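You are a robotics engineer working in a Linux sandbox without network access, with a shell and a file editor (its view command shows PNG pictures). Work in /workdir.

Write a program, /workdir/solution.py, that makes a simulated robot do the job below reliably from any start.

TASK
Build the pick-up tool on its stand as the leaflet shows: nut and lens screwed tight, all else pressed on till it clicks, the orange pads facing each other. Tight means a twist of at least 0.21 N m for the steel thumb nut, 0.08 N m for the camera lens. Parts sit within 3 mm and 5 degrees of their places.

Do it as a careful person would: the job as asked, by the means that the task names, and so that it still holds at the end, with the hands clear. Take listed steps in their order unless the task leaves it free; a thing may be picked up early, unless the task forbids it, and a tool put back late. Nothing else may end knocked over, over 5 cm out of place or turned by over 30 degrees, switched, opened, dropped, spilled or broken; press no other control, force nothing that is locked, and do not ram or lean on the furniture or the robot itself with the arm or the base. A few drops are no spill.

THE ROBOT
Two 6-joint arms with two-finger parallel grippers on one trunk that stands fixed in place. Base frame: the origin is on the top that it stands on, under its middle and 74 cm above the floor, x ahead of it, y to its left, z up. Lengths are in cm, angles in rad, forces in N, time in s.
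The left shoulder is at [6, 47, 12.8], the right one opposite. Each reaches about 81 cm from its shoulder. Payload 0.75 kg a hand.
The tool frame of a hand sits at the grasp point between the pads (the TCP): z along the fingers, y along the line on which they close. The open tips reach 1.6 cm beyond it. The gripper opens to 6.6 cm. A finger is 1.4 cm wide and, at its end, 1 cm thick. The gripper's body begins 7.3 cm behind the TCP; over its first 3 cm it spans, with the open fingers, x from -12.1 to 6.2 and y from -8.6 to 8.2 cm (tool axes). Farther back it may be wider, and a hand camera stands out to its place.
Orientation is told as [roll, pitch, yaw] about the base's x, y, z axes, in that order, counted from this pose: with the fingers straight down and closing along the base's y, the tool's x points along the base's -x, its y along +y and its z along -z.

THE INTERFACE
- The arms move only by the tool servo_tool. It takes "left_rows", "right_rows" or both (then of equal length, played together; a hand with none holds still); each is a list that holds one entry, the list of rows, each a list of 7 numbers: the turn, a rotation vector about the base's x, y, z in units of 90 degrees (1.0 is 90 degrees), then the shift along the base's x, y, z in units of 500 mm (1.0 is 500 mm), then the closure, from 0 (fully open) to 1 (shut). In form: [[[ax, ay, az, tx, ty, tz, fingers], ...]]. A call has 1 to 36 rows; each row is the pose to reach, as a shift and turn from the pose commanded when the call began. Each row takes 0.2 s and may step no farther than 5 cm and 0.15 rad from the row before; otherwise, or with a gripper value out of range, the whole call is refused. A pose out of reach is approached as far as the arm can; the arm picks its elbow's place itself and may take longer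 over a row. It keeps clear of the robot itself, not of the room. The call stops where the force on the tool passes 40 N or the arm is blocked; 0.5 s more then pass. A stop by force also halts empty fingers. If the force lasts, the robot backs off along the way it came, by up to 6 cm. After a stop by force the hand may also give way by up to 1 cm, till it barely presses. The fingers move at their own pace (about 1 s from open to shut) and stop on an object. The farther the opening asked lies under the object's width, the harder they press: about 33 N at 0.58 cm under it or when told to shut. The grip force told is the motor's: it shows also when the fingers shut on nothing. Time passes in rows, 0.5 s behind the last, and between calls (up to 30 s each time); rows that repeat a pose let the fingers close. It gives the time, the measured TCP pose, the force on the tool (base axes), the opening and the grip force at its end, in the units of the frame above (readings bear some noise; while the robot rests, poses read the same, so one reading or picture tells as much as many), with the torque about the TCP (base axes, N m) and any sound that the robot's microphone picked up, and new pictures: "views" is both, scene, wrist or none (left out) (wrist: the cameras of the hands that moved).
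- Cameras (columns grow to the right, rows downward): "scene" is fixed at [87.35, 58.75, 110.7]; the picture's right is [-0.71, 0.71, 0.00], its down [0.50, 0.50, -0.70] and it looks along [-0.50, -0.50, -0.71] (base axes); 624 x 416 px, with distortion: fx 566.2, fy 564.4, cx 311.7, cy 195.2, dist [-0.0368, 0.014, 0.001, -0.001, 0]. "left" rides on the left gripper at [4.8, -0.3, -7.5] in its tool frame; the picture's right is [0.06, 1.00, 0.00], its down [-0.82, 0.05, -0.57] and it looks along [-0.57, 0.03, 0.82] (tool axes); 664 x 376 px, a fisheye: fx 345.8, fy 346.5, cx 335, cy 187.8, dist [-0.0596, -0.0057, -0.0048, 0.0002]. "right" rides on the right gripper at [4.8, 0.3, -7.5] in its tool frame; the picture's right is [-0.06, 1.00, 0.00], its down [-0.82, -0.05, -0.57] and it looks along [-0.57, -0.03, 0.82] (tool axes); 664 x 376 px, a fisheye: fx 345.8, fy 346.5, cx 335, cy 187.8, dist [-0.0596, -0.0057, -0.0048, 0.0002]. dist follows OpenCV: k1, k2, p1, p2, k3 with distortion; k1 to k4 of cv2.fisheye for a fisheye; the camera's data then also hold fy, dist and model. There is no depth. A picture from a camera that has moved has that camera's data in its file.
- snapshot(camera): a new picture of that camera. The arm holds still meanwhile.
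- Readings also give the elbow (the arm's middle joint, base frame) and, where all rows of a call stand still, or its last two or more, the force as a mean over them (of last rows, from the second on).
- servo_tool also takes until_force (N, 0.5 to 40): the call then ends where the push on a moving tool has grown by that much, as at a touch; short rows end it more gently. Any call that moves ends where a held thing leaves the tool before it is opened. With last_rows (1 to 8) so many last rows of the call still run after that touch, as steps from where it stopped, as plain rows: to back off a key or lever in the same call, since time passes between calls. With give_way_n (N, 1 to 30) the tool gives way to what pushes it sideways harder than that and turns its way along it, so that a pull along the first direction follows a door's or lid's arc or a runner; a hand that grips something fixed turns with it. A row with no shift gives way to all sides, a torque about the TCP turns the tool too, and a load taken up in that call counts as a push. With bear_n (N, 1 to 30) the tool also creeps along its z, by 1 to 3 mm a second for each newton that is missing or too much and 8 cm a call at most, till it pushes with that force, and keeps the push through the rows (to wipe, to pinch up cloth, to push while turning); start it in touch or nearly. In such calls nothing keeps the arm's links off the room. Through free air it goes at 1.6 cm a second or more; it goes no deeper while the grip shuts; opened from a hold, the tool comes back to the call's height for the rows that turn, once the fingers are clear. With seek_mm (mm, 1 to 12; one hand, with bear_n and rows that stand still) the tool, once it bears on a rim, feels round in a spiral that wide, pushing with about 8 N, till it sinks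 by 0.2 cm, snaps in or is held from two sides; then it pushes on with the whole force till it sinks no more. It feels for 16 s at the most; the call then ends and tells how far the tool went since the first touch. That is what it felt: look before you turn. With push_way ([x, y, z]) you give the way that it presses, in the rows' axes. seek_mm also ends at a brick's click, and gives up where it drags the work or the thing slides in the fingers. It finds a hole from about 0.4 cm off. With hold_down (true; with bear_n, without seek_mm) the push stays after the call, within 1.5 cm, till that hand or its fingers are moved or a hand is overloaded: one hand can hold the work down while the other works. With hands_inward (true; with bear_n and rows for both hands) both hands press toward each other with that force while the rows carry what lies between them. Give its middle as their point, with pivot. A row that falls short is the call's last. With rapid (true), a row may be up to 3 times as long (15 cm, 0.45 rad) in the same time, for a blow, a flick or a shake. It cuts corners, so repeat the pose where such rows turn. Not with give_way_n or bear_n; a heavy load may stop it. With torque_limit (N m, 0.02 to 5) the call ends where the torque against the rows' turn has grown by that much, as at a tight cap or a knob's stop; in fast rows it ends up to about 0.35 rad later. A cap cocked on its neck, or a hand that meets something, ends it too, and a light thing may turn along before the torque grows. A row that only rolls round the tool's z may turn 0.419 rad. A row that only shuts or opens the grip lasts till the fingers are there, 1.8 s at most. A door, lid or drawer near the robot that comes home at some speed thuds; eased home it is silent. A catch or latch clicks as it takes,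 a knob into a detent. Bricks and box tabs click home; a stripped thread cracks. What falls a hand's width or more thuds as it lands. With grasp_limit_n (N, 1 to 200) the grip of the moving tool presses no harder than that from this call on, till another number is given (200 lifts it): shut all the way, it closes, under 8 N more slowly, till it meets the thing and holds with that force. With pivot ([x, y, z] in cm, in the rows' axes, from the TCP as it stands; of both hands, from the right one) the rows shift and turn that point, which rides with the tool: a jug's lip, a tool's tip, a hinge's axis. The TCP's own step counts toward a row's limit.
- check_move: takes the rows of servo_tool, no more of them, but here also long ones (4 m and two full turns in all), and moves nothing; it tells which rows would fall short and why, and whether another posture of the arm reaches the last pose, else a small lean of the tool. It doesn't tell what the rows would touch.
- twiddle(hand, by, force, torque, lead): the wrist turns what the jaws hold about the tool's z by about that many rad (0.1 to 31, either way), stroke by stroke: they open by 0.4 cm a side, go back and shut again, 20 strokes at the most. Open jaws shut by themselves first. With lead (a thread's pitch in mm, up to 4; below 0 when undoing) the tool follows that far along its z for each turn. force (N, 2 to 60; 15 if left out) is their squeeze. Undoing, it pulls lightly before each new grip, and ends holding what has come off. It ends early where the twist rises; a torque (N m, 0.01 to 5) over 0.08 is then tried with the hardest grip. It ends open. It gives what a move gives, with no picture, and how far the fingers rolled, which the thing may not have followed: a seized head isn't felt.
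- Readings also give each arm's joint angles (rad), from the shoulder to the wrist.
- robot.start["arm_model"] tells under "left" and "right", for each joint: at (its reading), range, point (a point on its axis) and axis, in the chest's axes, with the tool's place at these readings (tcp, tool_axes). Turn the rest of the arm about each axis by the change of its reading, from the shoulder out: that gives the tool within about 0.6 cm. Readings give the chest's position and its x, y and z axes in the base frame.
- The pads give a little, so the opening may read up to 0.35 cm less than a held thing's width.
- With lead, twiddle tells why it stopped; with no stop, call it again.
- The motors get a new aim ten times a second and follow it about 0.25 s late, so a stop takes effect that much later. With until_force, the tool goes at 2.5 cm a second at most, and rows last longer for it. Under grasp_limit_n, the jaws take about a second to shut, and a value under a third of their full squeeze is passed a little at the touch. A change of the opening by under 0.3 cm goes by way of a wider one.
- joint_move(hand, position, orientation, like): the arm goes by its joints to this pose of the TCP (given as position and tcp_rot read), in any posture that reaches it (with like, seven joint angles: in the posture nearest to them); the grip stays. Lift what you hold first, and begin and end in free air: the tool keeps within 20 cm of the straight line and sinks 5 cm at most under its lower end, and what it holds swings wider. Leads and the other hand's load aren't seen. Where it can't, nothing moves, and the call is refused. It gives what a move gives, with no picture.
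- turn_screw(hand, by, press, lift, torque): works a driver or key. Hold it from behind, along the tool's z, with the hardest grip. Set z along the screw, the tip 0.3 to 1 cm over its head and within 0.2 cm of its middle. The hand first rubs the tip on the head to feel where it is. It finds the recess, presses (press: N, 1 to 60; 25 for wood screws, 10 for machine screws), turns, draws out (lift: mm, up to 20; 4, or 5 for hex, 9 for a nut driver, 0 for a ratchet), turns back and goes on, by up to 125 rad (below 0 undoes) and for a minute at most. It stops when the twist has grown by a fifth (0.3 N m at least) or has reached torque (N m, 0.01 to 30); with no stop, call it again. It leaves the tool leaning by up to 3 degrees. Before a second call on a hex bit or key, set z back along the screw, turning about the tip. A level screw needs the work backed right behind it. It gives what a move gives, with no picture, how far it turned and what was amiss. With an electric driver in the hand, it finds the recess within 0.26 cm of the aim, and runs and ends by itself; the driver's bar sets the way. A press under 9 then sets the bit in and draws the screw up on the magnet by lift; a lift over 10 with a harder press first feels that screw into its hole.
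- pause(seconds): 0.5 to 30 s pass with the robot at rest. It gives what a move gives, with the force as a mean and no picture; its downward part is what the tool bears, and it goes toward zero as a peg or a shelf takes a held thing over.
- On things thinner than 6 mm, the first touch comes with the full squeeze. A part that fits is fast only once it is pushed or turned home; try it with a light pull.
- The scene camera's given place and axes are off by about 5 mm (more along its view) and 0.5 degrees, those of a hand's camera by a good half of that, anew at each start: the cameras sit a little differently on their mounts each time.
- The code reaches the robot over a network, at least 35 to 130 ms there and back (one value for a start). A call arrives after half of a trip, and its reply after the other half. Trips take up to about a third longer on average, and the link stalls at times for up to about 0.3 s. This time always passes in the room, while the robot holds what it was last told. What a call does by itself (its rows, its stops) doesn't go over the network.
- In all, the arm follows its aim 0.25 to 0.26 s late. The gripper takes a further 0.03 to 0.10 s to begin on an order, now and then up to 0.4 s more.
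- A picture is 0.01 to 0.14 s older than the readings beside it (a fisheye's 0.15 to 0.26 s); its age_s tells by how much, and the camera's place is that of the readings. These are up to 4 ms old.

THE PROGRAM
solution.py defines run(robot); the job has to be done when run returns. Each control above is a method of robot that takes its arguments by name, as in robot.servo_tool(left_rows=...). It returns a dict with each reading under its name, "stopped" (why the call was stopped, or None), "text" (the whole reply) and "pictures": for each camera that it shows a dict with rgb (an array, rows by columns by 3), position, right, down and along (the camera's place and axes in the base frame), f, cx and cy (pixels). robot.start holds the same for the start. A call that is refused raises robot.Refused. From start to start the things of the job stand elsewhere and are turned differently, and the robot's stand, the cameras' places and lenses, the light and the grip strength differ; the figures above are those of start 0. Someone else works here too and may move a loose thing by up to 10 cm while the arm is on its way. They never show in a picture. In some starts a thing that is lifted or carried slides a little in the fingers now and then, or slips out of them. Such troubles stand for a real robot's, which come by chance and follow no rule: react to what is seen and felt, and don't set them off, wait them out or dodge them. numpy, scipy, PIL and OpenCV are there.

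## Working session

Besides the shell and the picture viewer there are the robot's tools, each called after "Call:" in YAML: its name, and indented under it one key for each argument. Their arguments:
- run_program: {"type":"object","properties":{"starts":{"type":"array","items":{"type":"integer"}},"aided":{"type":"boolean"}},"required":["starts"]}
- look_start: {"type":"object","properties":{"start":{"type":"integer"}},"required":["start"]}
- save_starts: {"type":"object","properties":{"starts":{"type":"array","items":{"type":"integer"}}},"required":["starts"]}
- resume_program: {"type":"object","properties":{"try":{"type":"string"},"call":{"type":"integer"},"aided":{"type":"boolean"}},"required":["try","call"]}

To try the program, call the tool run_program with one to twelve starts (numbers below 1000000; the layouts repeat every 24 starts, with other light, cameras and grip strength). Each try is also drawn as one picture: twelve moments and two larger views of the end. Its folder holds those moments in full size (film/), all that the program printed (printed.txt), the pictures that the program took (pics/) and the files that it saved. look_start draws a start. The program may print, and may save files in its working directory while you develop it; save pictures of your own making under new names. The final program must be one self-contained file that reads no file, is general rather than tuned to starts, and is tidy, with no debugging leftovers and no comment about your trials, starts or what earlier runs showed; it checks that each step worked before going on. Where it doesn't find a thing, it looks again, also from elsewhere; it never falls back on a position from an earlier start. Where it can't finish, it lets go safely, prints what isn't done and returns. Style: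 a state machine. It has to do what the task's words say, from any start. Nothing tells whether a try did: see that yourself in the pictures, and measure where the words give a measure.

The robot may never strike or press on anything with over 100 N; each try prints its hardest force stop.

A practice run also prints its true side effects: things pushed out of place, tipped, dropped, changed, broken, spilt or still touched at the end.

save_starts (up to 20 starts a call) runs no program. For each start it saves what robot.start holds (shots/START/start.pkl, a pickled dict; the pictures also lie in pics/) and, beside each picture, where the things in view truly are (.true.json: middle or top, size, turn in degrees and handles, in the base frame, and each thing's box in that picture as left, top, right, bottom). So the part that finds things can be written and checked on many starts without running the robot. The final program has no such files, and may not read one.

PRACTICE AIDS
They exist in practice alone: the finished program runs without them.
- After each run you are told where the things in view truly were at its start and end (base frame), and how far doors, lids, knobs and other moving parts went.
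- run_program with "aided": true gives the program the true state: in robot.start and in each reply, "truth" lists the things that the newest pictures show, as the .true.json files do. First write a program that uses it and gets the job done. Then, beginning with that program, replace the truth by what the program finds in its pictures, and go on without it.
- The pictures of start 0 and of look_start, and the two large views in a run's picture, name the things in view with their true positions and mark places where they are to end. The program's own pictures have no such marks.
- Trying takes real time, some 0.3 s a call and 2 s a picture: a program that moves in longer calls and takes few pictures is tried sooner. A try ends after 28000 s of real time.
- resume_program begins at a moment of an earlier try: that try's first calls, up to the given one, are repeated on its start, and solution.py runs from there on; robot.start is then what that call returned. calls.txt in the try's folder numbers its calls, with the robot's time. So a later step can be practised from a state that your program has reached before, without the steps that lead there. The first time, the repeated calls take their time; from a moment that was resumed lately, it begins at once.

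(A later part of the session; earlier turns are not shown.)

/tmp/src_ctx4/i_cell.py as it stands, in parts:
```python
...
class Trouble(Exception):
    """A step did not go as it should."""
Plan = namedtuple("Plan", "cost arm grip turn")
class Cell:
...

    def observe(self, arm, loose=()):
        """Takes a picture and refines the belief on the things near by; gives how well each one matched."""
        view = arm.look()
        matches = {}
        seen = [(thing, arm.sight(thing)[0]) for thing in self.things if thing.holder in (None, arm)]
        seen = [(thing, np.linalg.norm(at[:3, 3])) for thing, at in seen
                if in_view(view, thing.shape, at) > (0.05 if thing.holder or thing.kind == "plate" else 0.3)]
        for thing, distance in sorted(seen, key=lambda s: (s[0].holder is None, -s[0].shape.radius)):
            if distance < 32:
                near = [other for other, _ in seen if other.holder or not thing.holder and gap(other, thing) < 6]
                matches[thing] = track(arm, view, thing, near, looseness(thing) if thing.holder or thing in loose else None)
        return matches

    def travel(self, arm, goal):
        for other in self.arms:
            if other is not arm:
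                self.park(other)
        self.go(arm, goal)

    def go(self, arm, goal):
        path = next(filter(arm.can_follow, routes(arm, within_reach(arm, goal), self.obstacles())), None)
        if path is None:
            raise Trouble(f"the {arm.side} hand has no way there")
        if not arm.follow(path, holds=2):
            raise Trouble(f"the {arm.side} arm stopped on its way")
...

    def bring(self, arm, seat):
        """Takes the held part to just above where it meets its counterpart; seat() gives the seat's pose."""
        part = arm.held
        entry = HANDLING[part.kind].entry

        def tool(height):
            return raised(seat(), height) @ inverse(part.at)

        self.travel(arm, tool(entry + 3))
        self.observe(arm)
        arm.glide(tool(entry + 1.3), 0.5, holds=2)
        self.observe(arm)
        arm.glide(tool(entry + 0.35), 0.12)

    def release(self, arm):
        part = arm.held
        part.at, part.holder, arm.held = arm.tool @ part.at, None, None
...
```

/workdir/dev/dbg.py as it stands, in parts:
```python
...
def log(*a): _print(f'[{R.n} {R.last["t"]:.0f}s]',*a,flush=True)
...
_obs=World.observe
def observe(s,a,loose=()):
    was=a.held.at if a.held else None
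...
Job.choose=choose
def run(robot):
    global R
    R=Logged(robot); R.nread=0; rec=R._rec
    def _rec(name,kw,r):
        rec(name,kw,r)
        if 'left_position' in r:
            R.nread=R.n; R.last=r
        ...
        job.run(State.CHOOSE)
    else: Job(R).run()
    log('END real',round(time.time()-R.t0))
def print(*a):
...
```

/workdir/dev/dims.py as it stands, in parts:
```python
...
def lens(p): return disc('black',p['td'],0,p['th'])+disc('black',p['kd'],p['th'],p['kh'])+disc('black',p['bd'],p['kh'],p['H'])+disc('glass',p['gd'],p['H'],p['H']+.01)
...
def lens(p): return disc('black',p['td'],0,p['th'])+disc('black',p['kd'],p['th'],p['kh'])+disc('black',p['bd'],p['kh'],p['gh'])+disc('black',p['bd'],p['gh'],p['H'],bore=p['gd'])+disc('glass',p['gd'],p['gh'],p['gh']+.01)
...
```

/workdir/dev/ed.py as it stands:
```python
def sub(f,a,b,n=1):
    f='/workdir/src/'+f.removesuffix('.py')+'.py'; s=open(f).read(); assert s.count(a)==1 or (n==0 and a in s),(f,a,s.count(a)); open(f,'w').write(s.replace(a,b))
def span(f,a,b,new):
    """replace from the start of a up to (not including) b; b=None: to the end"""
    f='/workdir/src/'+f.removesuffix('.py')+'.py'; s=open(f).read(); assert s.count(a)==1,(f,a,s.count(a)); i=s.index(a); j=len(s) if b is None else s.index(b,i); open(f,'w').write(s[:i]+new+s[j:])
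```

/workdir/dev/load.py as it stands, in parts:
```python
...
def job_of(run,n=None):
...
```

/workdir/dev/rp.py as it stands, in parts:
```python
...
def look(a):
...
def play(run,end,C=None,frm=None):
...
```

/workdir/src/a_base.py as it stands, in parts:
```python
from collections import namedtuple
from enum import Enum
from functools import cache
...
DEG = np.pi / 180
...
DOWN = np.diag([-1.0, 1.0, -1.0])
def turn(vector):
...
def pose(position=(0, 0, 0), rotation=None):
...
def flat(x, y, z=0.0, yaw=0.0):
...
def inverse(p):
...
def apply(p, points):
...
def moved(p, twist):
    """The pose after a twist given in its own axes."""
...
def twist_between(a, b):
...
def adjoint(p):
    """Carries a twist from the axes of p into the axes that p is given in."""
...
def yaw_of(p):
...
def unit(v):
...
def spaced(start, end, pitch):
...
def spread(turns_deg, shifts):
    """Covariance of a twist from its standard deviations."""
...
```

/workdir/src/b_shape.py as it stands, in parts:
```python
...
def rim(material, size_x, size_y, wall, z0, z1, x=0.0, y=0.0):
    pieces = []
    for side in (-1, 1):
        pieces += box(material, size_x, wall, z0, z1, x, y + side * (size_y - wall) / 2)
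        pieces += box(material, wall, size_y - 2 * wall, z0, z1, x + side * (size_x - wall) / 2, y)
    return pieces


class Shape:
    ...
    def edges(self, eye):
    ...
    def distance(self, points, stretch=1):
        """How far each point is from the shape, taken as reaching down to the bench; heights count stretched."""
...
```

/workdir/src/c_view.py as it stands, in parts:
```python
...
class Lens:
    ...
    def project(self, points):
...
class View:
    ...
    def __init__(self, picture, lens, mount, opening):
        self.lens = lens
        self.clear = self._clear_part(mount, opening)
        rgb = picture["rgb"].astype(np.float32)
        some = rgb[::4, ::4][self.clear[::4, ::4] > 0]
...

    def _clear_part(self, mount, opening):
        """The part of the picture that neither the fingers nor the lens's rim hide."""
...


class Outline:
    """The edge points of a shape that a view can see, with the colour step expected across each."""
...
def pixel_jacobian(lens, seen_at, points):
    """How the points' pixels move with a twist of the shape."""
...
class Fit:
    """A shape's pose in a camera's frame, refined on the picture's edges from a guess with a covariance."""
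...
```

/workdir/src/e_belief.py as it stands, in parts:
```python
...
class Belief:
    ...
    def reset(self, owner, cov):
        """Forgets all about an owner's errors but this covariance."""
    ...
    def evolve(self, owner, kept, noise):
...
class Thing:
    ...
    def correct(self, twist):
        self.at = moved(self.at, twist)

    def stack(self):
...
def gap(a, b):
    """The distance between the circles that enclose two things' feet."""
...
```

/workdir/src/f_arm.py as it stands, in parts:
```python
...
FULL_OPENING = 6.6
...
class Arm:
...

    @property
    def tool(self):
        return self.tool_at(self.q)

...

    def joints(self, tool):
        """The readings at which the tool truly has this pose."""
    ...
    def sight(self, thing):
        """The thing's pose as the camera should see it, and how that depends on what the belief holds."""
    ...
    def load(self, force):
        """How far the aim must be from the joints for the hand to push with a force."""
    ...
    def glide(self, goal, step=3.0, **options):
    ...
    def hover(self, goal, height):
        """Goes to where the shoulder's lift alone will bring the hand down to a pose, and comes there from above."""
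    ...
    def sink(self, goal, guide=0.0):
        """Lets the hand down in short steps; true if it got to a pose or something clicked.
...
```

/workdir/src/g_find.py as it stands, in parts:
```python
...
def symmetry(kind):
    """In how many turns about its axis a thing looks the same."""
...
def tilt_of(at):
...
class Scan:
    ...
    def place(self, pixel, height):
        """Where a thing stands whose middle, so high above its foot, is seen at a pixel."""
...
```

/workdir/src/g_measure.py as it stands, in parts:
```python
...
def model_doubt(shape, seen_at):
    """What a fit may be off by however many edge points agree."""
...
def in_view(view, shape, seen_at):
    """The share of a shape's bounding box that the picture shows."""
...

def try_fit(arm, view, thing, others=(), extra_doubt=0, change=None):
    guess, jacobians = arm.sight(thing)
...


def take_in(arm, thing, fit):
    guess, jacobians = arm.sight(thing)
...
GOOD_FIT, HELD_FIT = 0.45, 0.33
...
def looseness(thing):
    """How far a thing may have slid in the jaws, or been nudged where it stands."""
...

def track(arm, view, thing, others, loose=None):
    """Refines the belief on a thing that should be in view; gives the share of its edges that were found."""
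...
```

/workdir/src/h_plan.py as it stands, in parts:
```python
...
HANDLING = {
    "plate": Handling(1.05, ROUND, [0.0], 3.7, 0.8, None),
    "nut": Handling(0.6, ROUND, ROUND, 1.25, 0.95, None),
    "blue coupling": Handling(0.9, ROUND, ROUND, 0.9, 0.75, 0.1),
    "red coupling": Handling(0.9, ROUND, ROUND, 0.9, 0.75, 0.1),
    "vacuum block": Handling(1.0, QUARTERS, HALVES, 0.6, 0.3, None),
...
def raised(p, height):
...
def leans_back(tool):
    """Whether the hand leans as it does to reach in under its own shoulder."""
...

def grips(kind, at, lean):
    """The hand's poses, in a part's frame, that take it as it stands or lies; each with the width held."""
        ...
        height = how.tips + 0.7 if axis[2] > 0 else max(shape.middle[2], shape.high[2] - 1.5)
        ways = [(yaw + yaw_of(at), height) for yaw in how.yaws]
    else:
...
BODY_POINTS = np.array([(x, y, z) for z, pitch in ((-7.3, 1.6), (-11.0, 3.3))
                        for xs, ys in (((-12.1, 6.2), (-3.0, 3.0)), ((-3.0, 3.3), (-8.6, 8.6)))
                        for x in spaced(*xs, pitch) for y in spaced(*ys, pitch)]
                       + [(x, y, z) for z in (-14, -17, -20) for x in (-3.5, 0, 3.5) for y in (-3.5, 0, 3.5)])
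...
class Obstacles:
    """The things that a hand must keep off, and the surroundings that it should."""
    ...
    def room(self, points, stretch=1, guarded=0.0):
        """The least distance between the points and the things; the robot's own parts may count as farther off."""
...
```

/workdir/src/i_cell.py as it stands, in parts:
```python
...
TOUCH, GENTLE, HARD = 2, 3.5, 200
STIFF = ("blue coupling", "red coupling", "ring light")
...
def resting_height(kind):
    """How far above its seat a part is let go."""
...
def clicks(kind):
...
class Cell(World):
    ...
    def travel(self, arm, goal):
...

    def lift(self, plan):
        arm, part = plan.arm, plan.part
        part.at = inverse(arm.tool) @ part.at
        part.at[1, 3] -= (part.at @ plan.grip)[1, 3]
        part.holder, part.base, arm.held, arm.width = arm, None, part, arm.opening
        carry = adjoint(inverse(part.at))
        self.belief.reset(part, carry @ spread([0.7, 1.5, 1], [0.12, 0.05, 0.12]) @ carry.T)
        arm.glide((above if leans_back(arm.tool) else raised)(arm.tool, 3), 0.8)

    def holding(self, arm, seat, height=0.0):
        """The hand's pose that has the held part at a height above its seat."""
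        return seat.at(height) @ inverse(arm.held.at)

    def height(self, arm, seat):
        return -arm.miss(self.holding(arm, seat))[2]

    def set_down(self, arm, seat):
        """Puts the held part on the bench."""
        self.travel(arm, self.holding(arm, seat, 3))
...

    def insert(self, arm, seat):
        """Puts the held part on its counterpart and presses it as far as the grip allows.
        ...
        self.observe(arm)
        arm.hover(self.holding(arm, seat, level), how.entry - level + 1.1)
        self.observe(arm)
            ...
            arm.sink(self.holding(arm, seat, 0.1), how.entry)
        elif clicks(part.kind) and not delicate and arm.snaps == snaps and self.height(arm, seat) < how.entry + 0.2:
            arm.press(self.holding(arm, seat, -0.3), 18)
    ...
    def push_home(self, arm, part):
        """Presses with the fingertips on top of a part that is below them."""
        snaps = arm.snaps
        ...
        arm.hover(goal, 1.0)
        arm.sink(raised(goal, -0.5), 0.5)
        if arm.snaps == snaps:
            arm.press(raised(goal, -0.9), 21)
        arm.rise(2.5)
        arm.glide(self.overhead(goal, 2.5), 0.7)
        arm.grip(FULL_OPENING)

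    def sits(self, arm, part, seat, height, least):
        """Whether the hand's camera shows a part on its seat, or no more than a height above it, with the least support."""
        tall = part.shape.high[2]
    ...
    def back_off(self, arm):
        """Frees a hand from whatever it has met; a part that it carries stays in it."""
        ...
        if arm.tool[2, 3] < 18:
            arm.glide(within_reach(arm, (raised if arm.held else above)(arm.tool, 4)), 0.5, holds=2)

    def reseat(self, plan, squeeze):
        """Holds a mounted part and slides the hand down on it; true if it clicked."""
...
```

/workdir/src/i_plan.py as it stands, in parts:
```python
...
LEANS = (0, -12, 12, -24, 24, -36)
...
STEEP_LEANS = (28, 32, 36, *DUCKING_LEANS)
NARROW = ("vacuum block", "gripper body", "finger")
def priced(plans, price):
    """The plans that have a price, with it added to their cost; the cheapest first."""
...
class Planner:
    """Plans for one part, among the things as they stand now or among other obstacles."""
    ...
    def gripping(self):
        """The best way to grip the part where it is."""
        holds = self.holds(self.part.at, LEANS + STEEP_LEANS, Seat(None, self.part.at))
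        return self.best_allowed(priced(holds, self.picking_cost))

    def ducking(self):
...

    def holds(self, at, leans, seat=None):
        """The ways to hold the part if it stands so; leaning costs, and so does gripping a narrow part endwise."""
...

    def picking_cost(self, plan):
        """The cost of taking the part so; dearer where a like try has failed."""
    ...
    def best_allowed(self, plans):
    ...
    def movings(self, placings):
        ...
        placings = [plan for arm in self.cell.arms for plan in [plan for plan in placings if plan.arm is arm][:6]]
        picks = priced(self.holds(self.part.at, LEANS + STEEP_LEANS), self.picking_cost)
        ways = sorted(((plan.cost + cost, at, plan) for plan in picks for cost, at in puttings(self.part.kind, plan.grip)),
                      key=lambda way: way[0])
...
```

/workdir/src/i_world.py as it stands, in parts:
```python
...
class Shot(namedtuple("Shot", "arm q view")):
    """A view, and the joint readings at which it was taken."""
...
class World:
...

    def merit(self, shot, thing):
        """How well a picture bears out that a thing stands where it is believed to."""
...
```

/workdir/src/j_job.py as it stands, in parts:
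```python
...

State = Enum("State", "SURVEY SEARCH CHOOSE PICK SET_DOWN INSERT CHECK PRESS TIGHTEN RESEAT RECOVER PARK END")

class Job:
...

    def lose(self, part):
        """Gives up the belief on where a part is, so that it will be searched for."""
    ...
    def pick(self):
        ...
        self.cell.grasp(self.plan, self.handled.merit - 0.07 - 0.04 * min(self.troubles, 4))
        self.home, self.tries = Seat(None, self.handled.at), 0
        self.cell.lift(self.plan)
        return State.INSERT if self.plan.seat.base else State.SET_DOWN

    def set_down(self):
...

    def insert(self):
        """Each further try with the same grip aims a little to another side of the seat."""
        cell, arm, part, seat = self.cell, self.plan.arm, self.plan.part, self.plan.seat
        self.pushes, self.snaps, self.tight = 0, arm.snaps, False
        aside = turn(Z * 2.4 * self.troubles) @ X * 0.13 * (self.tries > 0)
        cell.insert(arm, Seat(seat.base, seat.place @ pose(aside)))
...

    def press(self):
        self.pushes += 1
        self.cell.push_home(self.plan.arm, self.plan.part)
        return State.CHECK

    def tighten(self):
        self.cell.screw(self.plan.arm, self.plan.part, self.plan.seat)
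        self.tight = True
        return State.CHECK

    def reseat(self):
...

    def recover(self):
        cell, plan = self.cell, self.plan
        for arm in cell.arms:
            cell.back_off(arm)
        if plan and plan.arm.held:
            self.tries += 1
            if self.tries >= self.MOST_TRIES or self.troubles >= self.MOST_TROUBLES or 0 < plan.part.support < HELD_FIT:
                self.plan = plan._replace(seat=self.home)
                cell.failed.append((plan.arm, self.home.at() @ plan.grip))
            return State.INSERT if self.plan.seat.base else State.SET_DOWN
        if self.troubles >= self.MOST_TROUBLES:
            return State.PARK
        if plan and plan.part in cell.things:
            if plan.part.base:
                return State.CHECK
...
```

```bash
cd /workdir; cat > dev/e1.py <<'E'
exec(open('/workdir/dev/ed.py').read())
sub('a_base','from enum import Enum','from copy import copy\nfrom enum import Enum')
# view without the jaws
sub('c_view','''        self.clear = self._clear_part(mount, opening)
''','''        self.clear = self._clear_part(mount, opening, (-1, 1))
''')
sub('c_view','''    def _clear_part(self, mount, opening):''','''    def between_jaws(self):
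        """The same view for a part that the jaws cannot hide, as it lies wholly between them."""
        view = copy(self)
        view.clear = self._clear_part()
        return view

    def _clear_part(self, mount=None, opening=0.0, sides=()):''')
sub('c_view','''        for side in (-1, 1):
            for corners in self.FINGER:
                corners = apply(inverse(mount), (np.array(corners) + (0, opening / 2, 0)) * (1, side, 1))
                pixels = lens.project(corners[:, None] * share + corners * (1 - share)).reshape(-1, 2)
                cv2.fillConvexPoly(clear, cv2.convexHull(pixels.round().astype(np.int32)), 0)
''','''        for side, corners in product(sides, self.FINGER):
            corners = apply(inverse(mount), (np.array(corners) + (0, opening / 2, 0)) * (1, side, 1))
            pixels = lens.project(corners[:, None] * share + corners * (1 - share)).reshape(-1, 2)
            cv2.fillConvexPoly(clear, cv2.convexHull(pixels.round().astype(np.int32)), 0)
''')
span('g_measure','def try_fit(','def take_in(','''def hiders_of(arm, thing, others):
    return [(other.shape, arm.sight(other)[0]) for other in others if other is not thing]


def try_fit(arm, view, thing, others=(), extra_doubt=0, change=None):
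    guess, jacobians = arm.sight(thing)
    doubt = arm.belief.doubt(jacobians) + model_doubt(thing.shape, guess) + extra_doubt
    by_twist = pixel_jacobian(arm.lens, guess, np.array([(thing.shape.low + thing.shape.high) / 2]))[0]
    reach = 3 * np.sqrt(np.linalg.eigvalsh(by_twist @ doubt @ by_twist.T)[-1]) * (change is None or thing.kind == "plate")
    start = None if change is None else inverse(arm.mount) @ change @ thing.at
    return Fit(view, thing.shape, guess, doubt, min(reach, 45) * (reach > 4), hiders_of(arm, thing, others),
               thing.holder is None and thing.base is None, start, (arm.tool @ arm.mount @ guess)[2, :3])


''')
s=open('/workdir/src/g_measure.py').read(); s=s[:s.index('def track(')]+'''def slips(thing, found):
    """The ways in which a held part may have moved in the jaws; of the plate, only if it is not found where it was."""
    if thing.kind == "plate":
        ways = () if found else product((-0.6, 0, 0.6, 1.2), range(-24, 25, 12), range(-24, 25, 8))
    else:
        ways = product(spaced(-1.6, 1.2, 0.4), (0, -8, 8), [0])
    return [pose(Z * slide, turn((0, pitch * DEG, spin * DEG))) for slide, pitch, spin in ways]


def track(arm, view, thing, others, loose=None):
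    """Refines the belief on a thing that should be in view; gives the share of its edges that were found."""
    good, margin = (HELD_FIT, 0.02) if thing.holder else (GOOD_FIT, 0.04)
    view = view.between_jaws() if thing.holder and thing.kind != "plate" else view
    fit = try_fit(arm, view, thing, others)
    if loose is not None:
        wide = try_fit(arm, view, thing, others, loose)
        changes = slips(thing, max(fit.support, wide.support) > good + 0.05) if thing.holder else []
        loose = loose * (3 if changes else 1)
        wide = max(wide, *[try_fit(arm, view, thing, others, loose, change) for change in changes], fit, key=lambda one: one.support)
        if wide.support > max(fit.support, good) + margin:
            arm.belief.evolve(thing, np.ones(6), loose)
            fit = wide
    if fit.support > good and fit.count > 8:
        take_in(arm, thing, fit)
    return fit.support
'''; open('/workdir/src/g_measure.py','w').write(s)
span('i_world','    def observe(','    def merit(','''    def observe(self, arm, loose=()):
        """Takes a picture and refines the belief on the things near by, first on those that show the most edges."""
        view = arm.look()
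        for thing in self.things:
            thing.support = 0.0
        seen = {thing: arm.sight(thing)[0] for thing in self.things if thing.holder in (None, arm)}
        seen = {thing: at for thing, at in seen.items()
                if in_view(view, thing.shape, at) > (0.05 if thing.holder or thing.kind == "plate" else 0.3)}

        def neighbours(thing):
            if thing.holder:
                hull = apply(seen[thing], thing.shape.hull)
                return [other for other, at in seen.items() if other.shape.distance(apply(inverse(at), hull)).min() < 0.5]
            return [other for other in seen if other.holder or gap(other, thing) < 6]

        def rank(thing):
            outline = Outline(view, thing.shape, seen[thing], hiders_of(arm, thing, neighbours(thing)))
            return thing.holder is None, -outline.weight.sum()

        for thing in sorted((thing for thing, at in seen.items() if np.linalg.norm(at[:3, 3]) < 36), key=rank):
            thing.support = track(arm, view, thing, neighbours(thing), looseness(thing) if thing.holder or thing in loose else None)
        return Shot(arm, arm.q, view)

''')
sub('e_belief','''        self.at = moved(self.at, twist)
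''','''        """A round thing keeps its turn about its axis, which no picture can tell."""
        self.at = moved(self.at, twist * (1, 1, symmetry(self.kind) <= 4, 1, 1, 1))
''')
sub('f_arm','''    @property
    def tool(self):''','''    def distrust(self):
        """Allows that the hand may be some millimetres from where it is believed to be."""
        self.belief.evolve(self, np.ones(18), np.diag(np.r_[np.zeros(6), 3 * self.WOBBLE, np.zeros(6)] ** 2))

    @property
    def tool(self):''')
# skewed picks
sub('h_plan','def grips(kind, at, lean):','def grips(kind, at, lean, skew):')
sub('h_plan','ways = [(yaw + yaw_of(at), height) for yaw in how.yaws]','ways = [(yaw + skew + yaw_of(at), height) for yaw in how.yaws]')
sub('i_plan','''        holds = self.holds(self.part.at, LEANS + STEEP_LEANS, Seat(None, self.part.at))
        return self.best_allowed(priced(holds, self.picking_cost))
''','''        return self.best_allowed(self.picks())
''')
span('i_plan','    def holds(','    def picking_cost(','''    def picks(self):
        """The ways to take the part as it is; a standing finger may be taken askew, as the jaws turn it square."""
        at = self.part.at
        skews = (0, -20, 20) if self.part.kind == "finger" and at[2, 2] > 0.8 else (0,)
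        return priced(self.holds(at, LEANS + STEEP_LEANS, Seat(None, at), skews), self.picking_cost)

    def holds(self, at, leans, seat, skews=(0,)):
        """The ways to hold the part if it stands so; leaning costs, and so does gripping a narrow part askew or endwise."""
        kind = self.part.kind
        return [Plan(min((lean / 12) ** 2, abs(lean) / 6) + abs(skew) / 4 + 3 * (kind in NARROW and at[2, 2] > 0.8 > abs(grip[1, 1])),
                     arm, self.part, grip, width, seat)
                for lean, skew in product(leans, skews) for grip, width in grips(kind, at, lean * DEG, skew * DEG)
                for arm in self.cell.arms]

''')
sub('i_plan','''        picks = priced(self.holds(self.part.at, LEANS + STEEP_LEANS), self.picking_cost)
        ways = sorted(((plan.cost + cost, at, plan) for plan in picks for cost''','''        ways = sorted(((plan.cost + cost, at, plan) for plan in self.picks() for cost''')
# skills
span('i_cell','    def lift(','    def holding(','''    def lift(self, plan):
        """Takes up the gripped part, first drawing it out if it lies under the arm's base; gives the place it left."""
        arm, part = plan.arm, plan.part
        nearest = min((apply(part.at, part.shape.hull) - arm.shoulder)[:, :2], key=np.linalg.norm)
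        out = unit(nearest) * max(0, 10.5 - np.linalg.norm(nearest))
        left = Seat(None, flat(*out) @ part.at)
        part.at = inverse(arm.tool) @ part.at
        part.at[1, 3] -= (part.at @ plan.grip)[1, 3]
        part.holder, part.base, arm.held, arm.width = arm, None, part, arm.opening
        carry = adjoint(inverse(part.at))
        self.belief.reset(part, carry @ spread([0.7, 1.5, 1], [0.12, 0.05, 0.12]) @ carry.T)
        if out.any():
            arm.glide(flat(*out, 0.3) @ arm.tool, 0.5)
        arm.glide((above if leans_back(arm.tool) else raised)(arm.tool, 3), 0.8)
        self.observe(arm)
        return left

''')
span('i_cell','    def insert(','        arm.hover(self.holding(arm, seat, level)','''    def bring(self, arm, seat):
        """Carries the held part to above its counterpart.

        A part that goes on another that is only clipped in is held gently from there on: when it snaps
        home out of a hard grip, it jerks the other loose.
        """
        self.travel(arm, self.holding(arm, seat, HANDLING[arm.held.kind].entry + 3))
        if clicks(seat.base.kind) or seat.base.kind == "lens":
            arm.grip(0, grasp_limit_n=GENTLE)
        self.observe(arm)

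    def insert(self, arm, seat):
        """Puts the held part on its counterpart and presses it as far as the grip allows."""
        part, snaps, how = arm.held, arm.snaps, HANDLING[arm.held.kind]
        level = how.entry - 0.7 if part.kind == "plate" else resting_height(part.kind) - 0.15
''')
sub('i_cell','''        if clicks(seat.base.kind) or seat.base.kind == "lens":''','''        if seat.base.kind not in ("stand", "plate"):''')
sub('i_cell','elif clicks(part.kind) and not delicate and','elif seat.base.kind == "plate" and')
sub('i_cell','''"""Presses with the fingertips on top of a part that is below them."""''','''"""Presses with the fingertips on top of a part that is below them; true if it bore them."""''')
sub('i_cell','''        arm.sink(raised(goal, -0.5), 0.5)
        if arm.snaps == snaps:
''','''        borne = not arm.sink(raised(goal, -0.5), 0.5)
        if arm.snaps == snaps and part.kind in STIFF:
''')
sub('i_cell','''        arm.grip(FULL_OPENING)

    def sits(''','''        arm.grip(FULL_OPENING)
        return borne

    def sits(''')
sub('i_cell','''(arm.tool, 4)), 0.5, holds=2)
''','''(arm.tool, 4)), 0.5, holds=2)
            arm.distrust()
''')
# job
sub('j_job','PICK SET_DOWN INSERT','PICK SET_DOWN BRING INSERT')
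sub('j_job','''        self.home, self.tries = Seat(None, self.handled.at), 0
        self.cell.lift(self.plan)
        return State.INSERT if self.plan.seat.base else State.SET_DOWN
''','''        self.home, self.tries = Seat(None, self.handled.at), 0
        self.home = self.cell.lift(self.plan)
        return State.BRING if self.plan.seat.base else State.SET_DOWN
''')
sub('j_job','''    def insert(self):
''','''    def bring(self):
        self.pushes, self.snaps, self.tight = 0, self.plan.arm.snaps, False
        self.cell.bring(self.plan.arm, self.plan.seat)
        if self.badly_held(HELD_FIT - 0.08):
            raise Trouble(f"the {self.plan.part.kind} has shifted too far in the hand")
        return State.INSERT

    def insert(self):
''')
sub('j_job','''        self.pushes, self.snaps, self.tight = 0, arm.snaps, False
''','')
sub('j_job','''    def lose(self, part):''','''    def badly_held(self, least):
        """Whether the part in the hand was seen with less than the least support, or has tipped in the jaws."""
        return self.plan.part.support < least or tilt_of(self.plan.grip @ self.plan.part.at) > 16 * DEG

    def lose(self, part):''')
span('j_job','    def press(self):','    def tighten(','''    def press(self):
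        """A part that is down on its seat and bears a second push without a sound has clicked unheard."""
        arm, part = self.plan.arm, self.plan.part
        self.pushes += 1
        borne = self.cell.push_home(arm, part)
        if borne and self.pushes == 2 and not self.is_fast() and (part.at - self.plan.seat.at())[2, 3] < 0.2:
            arm.snaps += 1
        return State.CHECK

''')
span('j_job','    def recover(self):','        if self.troubles >= self.MOST_TROUBLES:\n            return State.PARK\n        if plan and plan.part in','''    def recover(self):
        cell, plan = self.cell, self.plan
        unclipped = self.unclipped()
        for arm in cell.arms:
            cell.back_off(arm)
        if plan and plan.arm.held:
            if self.unclipped() > max(unclipped, 0) and plan.seat.base and plan.seat.base.kind == "plate":
                plan.arm.snaps += 1  # it came off with a pop, so it had clicked unheard
            self.tries += 1
            if self.tries >= self.MOST_TRIES or self.troubles >= self.MOST_TROUBLES or self.badly_held(HELD_FIT):
                self.plan = plan._replace(seat=self.home)
                cell.failed.append((plan.arm, self.home.at() @ plan.grip))
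            return State.BRING if self.plan.seat.base else State.SET_DOWN
''')
E
python3 dev/e1.py && sed -n '/def bring/,/def let_go/p' src/i_cell.py; grep -n "lift(" src/*.py dev/dbg.py
```

```text
    def bring(self, arm, seat):
        """Carries the held part to above its counterpart.

        A part that goes on another that is only clipped in is held gently from there on: when it snaps
        home out of a hard grip, it jerks the other loose.
        """
        self.travel(arm, self.holding(arm, seat, HANDLING[arm.held.kind].entry + 3))
        if seat.base.kind not in ("stand", "plate"):
            arm.grip(0, grasp_limit_n=GENTLE)
        self.observe(arm)

    def insert(self, arm, seat):
        """Puts the held part on its counterpart and presses it as far as the grip allows."""
        part, snaps, how = arm.held, arm.snaps, HANDLING[arm.held.kind]
        level = how.entry - 0.7 if part.kind == "plate" else resting_height(part.kind) - 0.15
        arm.hover(self.holding(arm, seat, level), how.entry - level + 1.1)
        self.observe(arm)
        arm.sink(self.holding(arm, seat, level), how.entry - level - 0.15)
        if part.kind == "plate" and self.height(arm, seat) < how.entry - 0.3:
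            arm.glide(self.holding(arm, seat), 0.12)
            arm.sink(self.holding(arm, seat, 0.1), how.entry)
        elif seat.base.kind == "plate" and arm.snaps == snaps and self.height(arm, seat) < how.entry + 0.2:
            arm.press(self.holding(arm, seat, -0.3), 18)
        if arm.snaps == snaps:
            self.observe(arm)
            miss = arm.miss(self.holding(arm, seat))
            if -miss[2] > how.inside or np.hypot(*miss[:2]) > 0.25 or clicks(part.kind) and not how.pressing:
                raise Trouble(f"the {part.kind} does not go in")

    def let_go(self, arm, seat, height=0.0):
src/i_cell.py:182:    def lift(self, plan):
src/j_job.py:165:        self.home = self.cell.lift(self.plan)
```

```bash
cd /workdir; cat > dev/e2.py <<'E'
exec(open('/workdir/dev/ed.py').read())
sub('g_measure','''wide = max(wide, *[try_fit(arm, view, thing, others, loose, change) for change in changes], fit, key=lambda one: one.support)''','''wide = max([wide] + [try_fit(arm, view, thing, others, loose, change) for change in changes], key=lambda one: one.support)''')
E
python3 dev/e2.py; cat > dev/y12.py <<'E'
exec(open('/workdir/dev/rp.py').read())
run=sys.argv[1]; lo,hi=map(int,sys.argv[2:4])
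_obs=World.observe; skip=[0]
def obs(s,a,loose=()):
    if skip[0]: return
    t0=time.time(); was=a.held.at if a.held else None
    sh=_obs(s,a,loose); v=sh.view
    print(v.n,'%.1fs'%(time.time()-t0),' '.join(f'{t.kind[:4]}:{t.support*100:.0f}' for t in s.things if t.support),f'SLID {(a.held.at-was)[:3,3]*10} {twist_between(was,a.held.at)[:3]/DEG}' if a.held else '')
    return sh
World.observe=obs
_lift=Cell.lift
def lift(s,p):
    skip[0]=1; r=_lift(s,p); skip[0]=0; p.part.support=.6; return r
Cell.lift=lift
j,R=play(run,hi,frm=lo); print(j.why)
E
for a in "047_start85 800 870" "047_start88 660 710" "047_start93 690 760"; do python3 dev/y12.py $a; grep " see " runs/${a%% *}/log.txt | awk -v lo=$(echo $a | cut -d' ' -f2) -v hi=${a##* } '{n=substr($1,2)+0} n>=lo && n<=hi' | cut -c1-170; done
```

```text
784 0.2s vacu:58 plat:45 rest:44 fing:75 
787 0.1s rest:44 fing:66 
794 1.1s vacu:70 plat:69 cup:66 cup:66 fing:67 lens:53 grip:68 came:61 SLID [ 0.04 -0.15 -0.03] [ 0.46 -0.68 -0.07]
796 1.1s vacu:62 plat:71 stan:38 blue:14 cup:75 cup:75 fing:64 grip:68 SLID [ 0.11 -0.11  0.09] [ 0.16 -0.28 -0.19]
810 1.0s vacu:69 red :83 plat:72 stan:3 blue:80 cup:66 cup:68 fing:80 lens:48 grip:65 nut:78 came:64 
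817 0.2s rest:59 fing:65 
820 0.1s rest:38 fing:70 
827 1.2s vacu:56 red :85 plat:53 stan:12 cup:10 cup:71 fing:77 lens:53 grip:64 SLID [-0.54  0.22  0.09] [-0.05 -0.01  0.04]
829 1.3s vacu:51 red :87 plat:47 stan:12 cup:72 fing:71 fing:72 lens:56 grip:59 SLID [-0.14  0.04  0.29] [-0.05  0.1   0.21]
841 snapshot vs servo_tool
[810 1152s]  see vacu:68 red :83 plat:72 stan:11 blue:81 cup:70 cup:68 fing:80 lens:47 grip:65 nut:78 came:63 
[817 1160s]  see rest:59 fing:65 
[820 1166s]  see rest:38 fing:70 
[827 1180s]  see vacu:35 red :21 plat:29 stan:60 cup:15 cup:12 fing:80 lens:33 grip:38 
[829 1183s]  see vacu:21 red :7 plat:23 stan:61 cup:11 fing:74 fing:56 lens:31 grip:29 came:42 
[842 1195s]  see vacu:20 red :16 plat:21 stan:50 cup:10 fing:53 fing:44 grip:15 came:32 SLID [ 1.84  0.36 -0.74] [ 0.46 -1.51  0.88]
[845 1199s]  see vacu:30 red :13 plat:23 stan:63 blue:16 cup:11 fing:25 fing:48 lens:37 grip:21 nut:9 came:24 
[847 1202s]  see vacu:38 red :71 plat:49 stan:62 blue:62 cup:25 cup:43 fing:25 fing:51 lens:46 grip:29 nut:55 came:41 
[851 1206s]  see vacu:62 red :82 plat:66 stan:41 blue:78 cup:70 cup:63 fing:47 lens:58 grip:40 nut:59 came:68 
[855 1215s]  see vacu:85 red :56 plat:65 stan:34 blue:84 cup:69 cup:64 fing:70 grip:56 nut:77 came:62 
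[859 1222s]  see blue:68 rest:52 fing:57 grip:35 
[863 1229s]  see  
[867 1237s]  see  
638 0.5s red :43 grip:58 plat:63 rest:55 fing:74 cup:80 vacu:81 stan:39 
641 0.1s plat:73 fing:90 fing:70 
648 1.1s came:56 grip:61 lens:50 plat:59 fing:76 cup:65 cup:42 vacu:71 stan:16 SLID [-0.71 -0.1   0.41] [-0.18 -0.12 -0.26]
650 1.1s came:64 grip:54 lens:55 plat:59 nut:89 fing:73 cup:68 vacu:61 stan:11 SLID [-0.01  0.05  0.12] [ 0.03  0.1  -0.02]
663 0.8s red :82 came:57 blue:82 grip:57 lens:51 plat:57 nut:83 fing:78 cup:65 vacu:64 stan:15 
671 0.2s plat:48 rest:60 fing:67 
674 0.1s plat:65 fing:66 
682 1.4s came:64 blue:47 grip:67 lens:51 plat:74 diff:71 fing:66 fing:72 cup:64 cup:70 vacu:76 stan:44 SLID [-0.35  0.3   0.89] [-0.3  -0.19  0.31]
684 1.3s came:56 blue:59 grip:57 lens:54 plat:77 diff:77 fing:71 fing:79 cup:71 cup:73 vacu:72 stan:37 SLID [ 0.01  0.05 -0.01] [-0.07 -0.03  0.08]
696 1.0s came:53 grip:65 lens:53 plat:73 diff:75 fing:66 fing:73 cup:71 cup:62 vacu:70 SLID [-2.09 -0.21 -6.16] [0.59 5.59 1.03]
Trouble: the finger does not go in.
699 servo_tool vs snapshot
[663 908s]  see red :82 came:57 blue:82 grip:57 lens:51 plat:57 nut:83 fing:79 cup:65 vacu:64 stan:15 
[671 918s]  see plat:48 rest:60 fing:67 
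[674 924s]  see plat:65 fing:66 
[682 942s]  see came:64 blue:47 grip:67 lens:50 plat:74 diff:72 fing:55 fing:71 cup:64 cup:70 vacu:76 stan:43 SLID [ 1.9  -0.13  0.14] [ 0.09 -2.46  0.17]
[684 944s]  see came:57 blue:59 grip:58 lens:53 plat:78 diff:77 fing:53 fing:79 cup:71 cup:73 vacu:72 stan:32 
[696 956s]  see came:53 grip:71 lens:53 plat:73 diff:74 fing:46 fing:74 cup:69 cup:61 vacu:70 
[699 960s]  see red :85 came:62 blue:85 grip:56 lens:47 plat:70 diff:68 nut:85 fing:37 fing:79 cup:67 cup:69 vacu:76 
[701 963s]  see red :87 came:67 blue:84 grip:47 lens:48 plat:69 nut:74 fing:33 fing:80 cup:72 cup:66 vacu:80 stan:59 
[705 968s]  see red :67 came:59 blue:60 grip:48 lens:53 plat:67 nut:70 fing:63 cup:78 cup:71 vacu:82 stan:59 
691 0.1s fing:75 rest:53 
694 0.1s fing:72 rest:63 
701 1.2s red :71 vacu:71 lens:54 cup:69 fing:71 came:50 grip:63 stan:15 cup:43 plat:55 SLID [-0.47  0.1  -0.15] [0.05 0.24 0.31]
703 1.0s nut:85 vacu:56 lens:56 cup:68 fing:80 fing:71 came:59 grip:53 stan:11 plat:59 SLID [-0.09  0.07  0.08] [ 0.12  0.02 -0.07]
717 1.0s vacu:57 lens:50 cup:54 fing:79 fing:73 came:62 grip:62 stan:11 plat:58 SLID [ 3.83 -0.03 -9.43] [ 0.17 10.93 -0.67]
Trouble: the finger does not go in.
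722 joint_move vs servo_tool
[691 974s]  see fing:75 rest:53 
[694 979s]  see fing:72 rest:63 
[701 994s]  see red :71 vacu:70 lens:54 cup:69 fing:71 came:51 grip:63 stan:21 cup:43 plat:55 
[703 997s]  see nut:87 vacu:57 lens:56 cup:68 fing:80 fing:78 came:60 grip:53 stan:22 plat:59 
[717 1011s]  see vacu:57 lens:50 cup:54 fing:79 fing:48 came:62 grip:55 stan:11 plat:58 SLID [-2.81  0.32 -4.47] [-0.15  7.01  0.07]
[723 1018s]  see vacu:67 lens:55 cup:65 fing:61 came:64 grip:58 stan:5 cup:29 plat:63 SLID [-1.51  0.21  1.24] [ 0.43 -0.35  0.02]
[725 1021s]  see vacu:58 lens:61 cup:52 fing:80 fing:62 came:61 grip:45 stan:13 plat:63 
[737 1033s]  see vacu:55 lens:49 cup:41 fing:84 fing:67 came:44 grip:34 stan:11 plat:59 SLID [-4.85 -0.18 -0.85] [ 0.12 -2.76 -0.62]
[743 1040s]  see vacu:63 lens:58 cup:66 fing:70 came:71 grip:50 stan:20 plat:56 
[745 1042s]  see vacu:58 lens:61 cup:60 fing:64 came:68 grip:43 stan:11 plat:68 
[757 1054s]  see nut:87 vacu:55 lens:52 cup:44 fing:80 fing:64 came:52 grip:24 stan:22 plat:59 
[760 1058s]  see red :78 nut:83 vacu:63 lens:55 cup:53 fing:74 fing:31 came:65 grip:57 stan:14 blue:83 plat:60 
```

```bash
cd /workdir; cat > dev/y8.py <<'E'
exec(open('/workdir/dev/load.py').read())
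j=job_of('047_start91',53); c=j.cell
pole=Obstacles(c.fixtures[:1],c.surroundings)
c.allowed=lambda a,t,s=0: pole.room(apply(t,BODY_POINTS))>1+s
def hy(T): return f"{yaw_of(T@pose((0,0,0),DOWN))/DEG:.0f}/{np.degrees(np.arcsin(np.clip(T[2,0],-1,1))):.0f}"
def desc(p): return None if p is None else f"{p.part.kind} {p.part.at[:2,3].round()} {p.arm.side[0]} c{p.cost:.1f} w{p.width:.2f} {hy(p.part.at@p.grip)}>{hy(p.seat.at()@p.grip)} {p.seat.place[:3,3]} pole {pole.room(apply(p.part.at@p.grip,BODY_POINTS)):.2f} {p.arm.joints(p.part.at@p.grip)}"
for p in Planner(c,c.all_of('finger')[0]).picks(): print(desc(p))
t0=time.time(); print(desc(j.rescue()),time.time()-t0)
E
python3 dev/y8.py
python3 - <<'E'
exec(open('/workdir/dev/ed.py').read())
s=open('/workdir/dev/dbg.py').read()
if 'TooLong' not in s:
    s=s.replace("        rec(name,kw,r)\n","        rec(name,kw,r)\n        if time.time()-R.t0>4300: raise TooLong()\n")
    s=s.replace("    else: Job(R).run()\n","    else:\n        try: Job(R).run()\n        except TooLong: log('END cut short')\n")
    s=s.replace("def run(robot):","class TooLong(Exception): pass\ndef run(robot):")
    open('/workdir/dev/dbg.py','w').write(s)
E
```

```text
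finger [4. 8.] r c11.0 w1.29 89/12>89/12 [ 4.04  7.77 -0.11] pole 0.01 [1.58 1.06 0.48 0.02 1.83 0.05]
finger [4. 8.] l c11.2 w1.72 -161/-12>-161/-12 [ 4.04  7.77 -0.11] pole -0.04 [-1.52  0.25  1.94 -0.25  0.91  1.5 ]
finger [4. 8.] r c11.4 w1.72 -161/-12>-161/-12 [ 4.04  7.77 -0.11] pole -0.04 [ 1.52  0.86  0.88  0.21  1.51 -1.96]
finger [4. 8.] l c11.6 w1.72 19/12>19/12 [ 4.04  7.77 -0.11] pole -0.19 [-1.52  0.25  1.94 -0.25  0.91 -1.64]
finger [4. 8.] r c11.8 w1.72 19/12>19/12 [ 4.04  7.77 -0.11] pole -0.19 [1.52 0.86 0.88 0.21 1.51 1.18]
finger [4. 8.] l c14.0 w1.66 -71/-12>-71/-12 [ 4.04  7.77 -0.11] pole -0.03 [-1.67  0.18  2.05  0.13  0.73 -0.45]
finger [4. 8.] l c14.2 w1.67 69/24>69/24 [ 4.04  7.77 -0.11] pole 1.74 [-1.54  0.11  2.21 -0.36  0.46 -2.39]
finger [4. 8.] l c14.3 w1.72 19/24>19/24 [ 4.04  7.77 -0.11] pole 0.75 [-1.41  0.26  1.99 -0.53  0.9  -1.35]
finger [4. 8.] l c14.4 w1.68 69/12>69/12 [ 4.04  7.77 -0.11] pole 0.01 [-1.58  0.18  2.05 -0.11  0.72 -2.65]
finger [4. 8.] l c14.9 w1.72 -161/-24>-161/-24 [ 4.04  7.77 -0.11] pole -0.02 [-1.41  0.26  1.99 -0.53  0.9   1.79]
finger [4. 8.] r c15.0 w1.72 19/24>19/24 [ 4.04  7.77 -0.11] pole 0.75 [1.45 0.96 0.73 0.39 1.66 1.13]
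finger [4. 8.] l c15.1 w1.66 109/12>109/12 [ 4.04  7.77 -0.11] pole -0.23 [-1.67  0.18  2.05  0.13  0.73  2.69]
finger [4. 8.] l c15.1 w1.66 69/28>69/28 [ 4.04  7.77 -0.11] pole 2.44 [-1.52  0.09  2.26 -0.52  0.38 -2.22]
finger [4. 8.] l c15.4 w1.66 109/24>109/24 [ 4.04  7.77 -0.11] pole 0.78 [-1.72  0.11  2.2   0.41  0.48  2.39]
finger [4. 8.] r c15.4 w1.68 69/12>69/12 [ 4.04  7.77 -0.11] pole 0.01 [1.56 1.03 0.55 0.09 1.78 0.38]
finger [4. 8.] r c15.6 w1.72 -161/-24>-161/-24 [ 4.04  7.77 -0.11] pole -0.02 [ 1.45  0.96  0.73  0.39  1.66 -2.01]
finger [4. 8.] l c16.0 w1.66 -71/-24>-71/-24 [ 4.04  7.77 -0.11] pole 0.49 [-1.72  0.11  2.2   0.41  0.48 -0.75]
finger [4. 8.] r c16.7 w1.66 109/12>109/12 [ 4.04  7.77 -0.11] pole -0.23 [ 1.61  1.05  0.5  -0.04  1.81 -0.28]
finger [4. 8.] l c17.3 w1.66 109/28>109/28 [ 4.04  7.77 -0.11] pole 1.19 [-1.74  0.1   2.25  0.58  0.41  2.22]
finger [4. 8.] l c17.3 w1.67 69/32>69/32 [ 4.04  7.77 -0.11] pole 3.14 [-1.5   0.08  2.31 -0.76  0.32 -1.97]
finger [4. 8.] l c17.5 w1.66 -111/-36>-111/-36 [ 4.04  7.77 -0.11] pole 0.69 [-1.48  0.08  2.36 -1.1   0.29  1.51]
finger [4. 8.] r c17.6 w1.66 -71/-12>-71/-12 [ 4.04  7.77 -0.11] pole -0.03 [ 1.61  1.05  0.5  -0.04  1.81  2.86]
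finger [4. 8.] l c18.8 w1.66 109/32>109/32 [ 4.04  7.77 -0.11] pole 1.69 [-1.76  0.09  2.3   0.81  0.36  1.98]
finger [4. 8.] l c20.6 w1.66 109/36>109/36 [ 4.04  7.77 -0.11] pole 2.23 [-1.78  0.08  2.35  1.1   0.33  1.67]
finger [4. 8.] l c21.2 w1.66 -71/-36>-71/-36 [ 4.04  7.77 -0.11] pole 0.64 [-1.78  0.08  2.35  1.1   0.33 -1.47]
finger [4. 8.] l c27.6 w1.68 -71/-48>-71/-48 [ 4.04  7.77 -0.11] pole 2.27 [-1.85  0.11  2.47  1.92  0.45 -2.33]
finger [4. 8.] l c28.8 w1.67 -71/-52>-71/-52 [ 4.04  7.77 -0.11] pole 3.07 [-1.87  0.13  2.5   2.08  0.54 -2.51]
finger [4. 8.] l c32.3 w1.65 -71/-56>-71/-56 [ 4.04  7.77 -0.11] pole 3.93 [-1.89  0.17  2.53  2.18  0.64 -2.64]
finger [4. 8.] l c36.4 w1.62 -71/-60>-71/-60 [ 4.04  7.77 -0.11] pole 4.82 [-1.91  0.21  2.55  2.26  0.75 -2.74]
finger [4. 8.] l c18.5 w1.67 69/24>60/24 [21.94 16.01  0.  ] pole 1.74 [-1.54  0.11  2.21 -0.36  0.46 -2.39] 7.318015098571777
```

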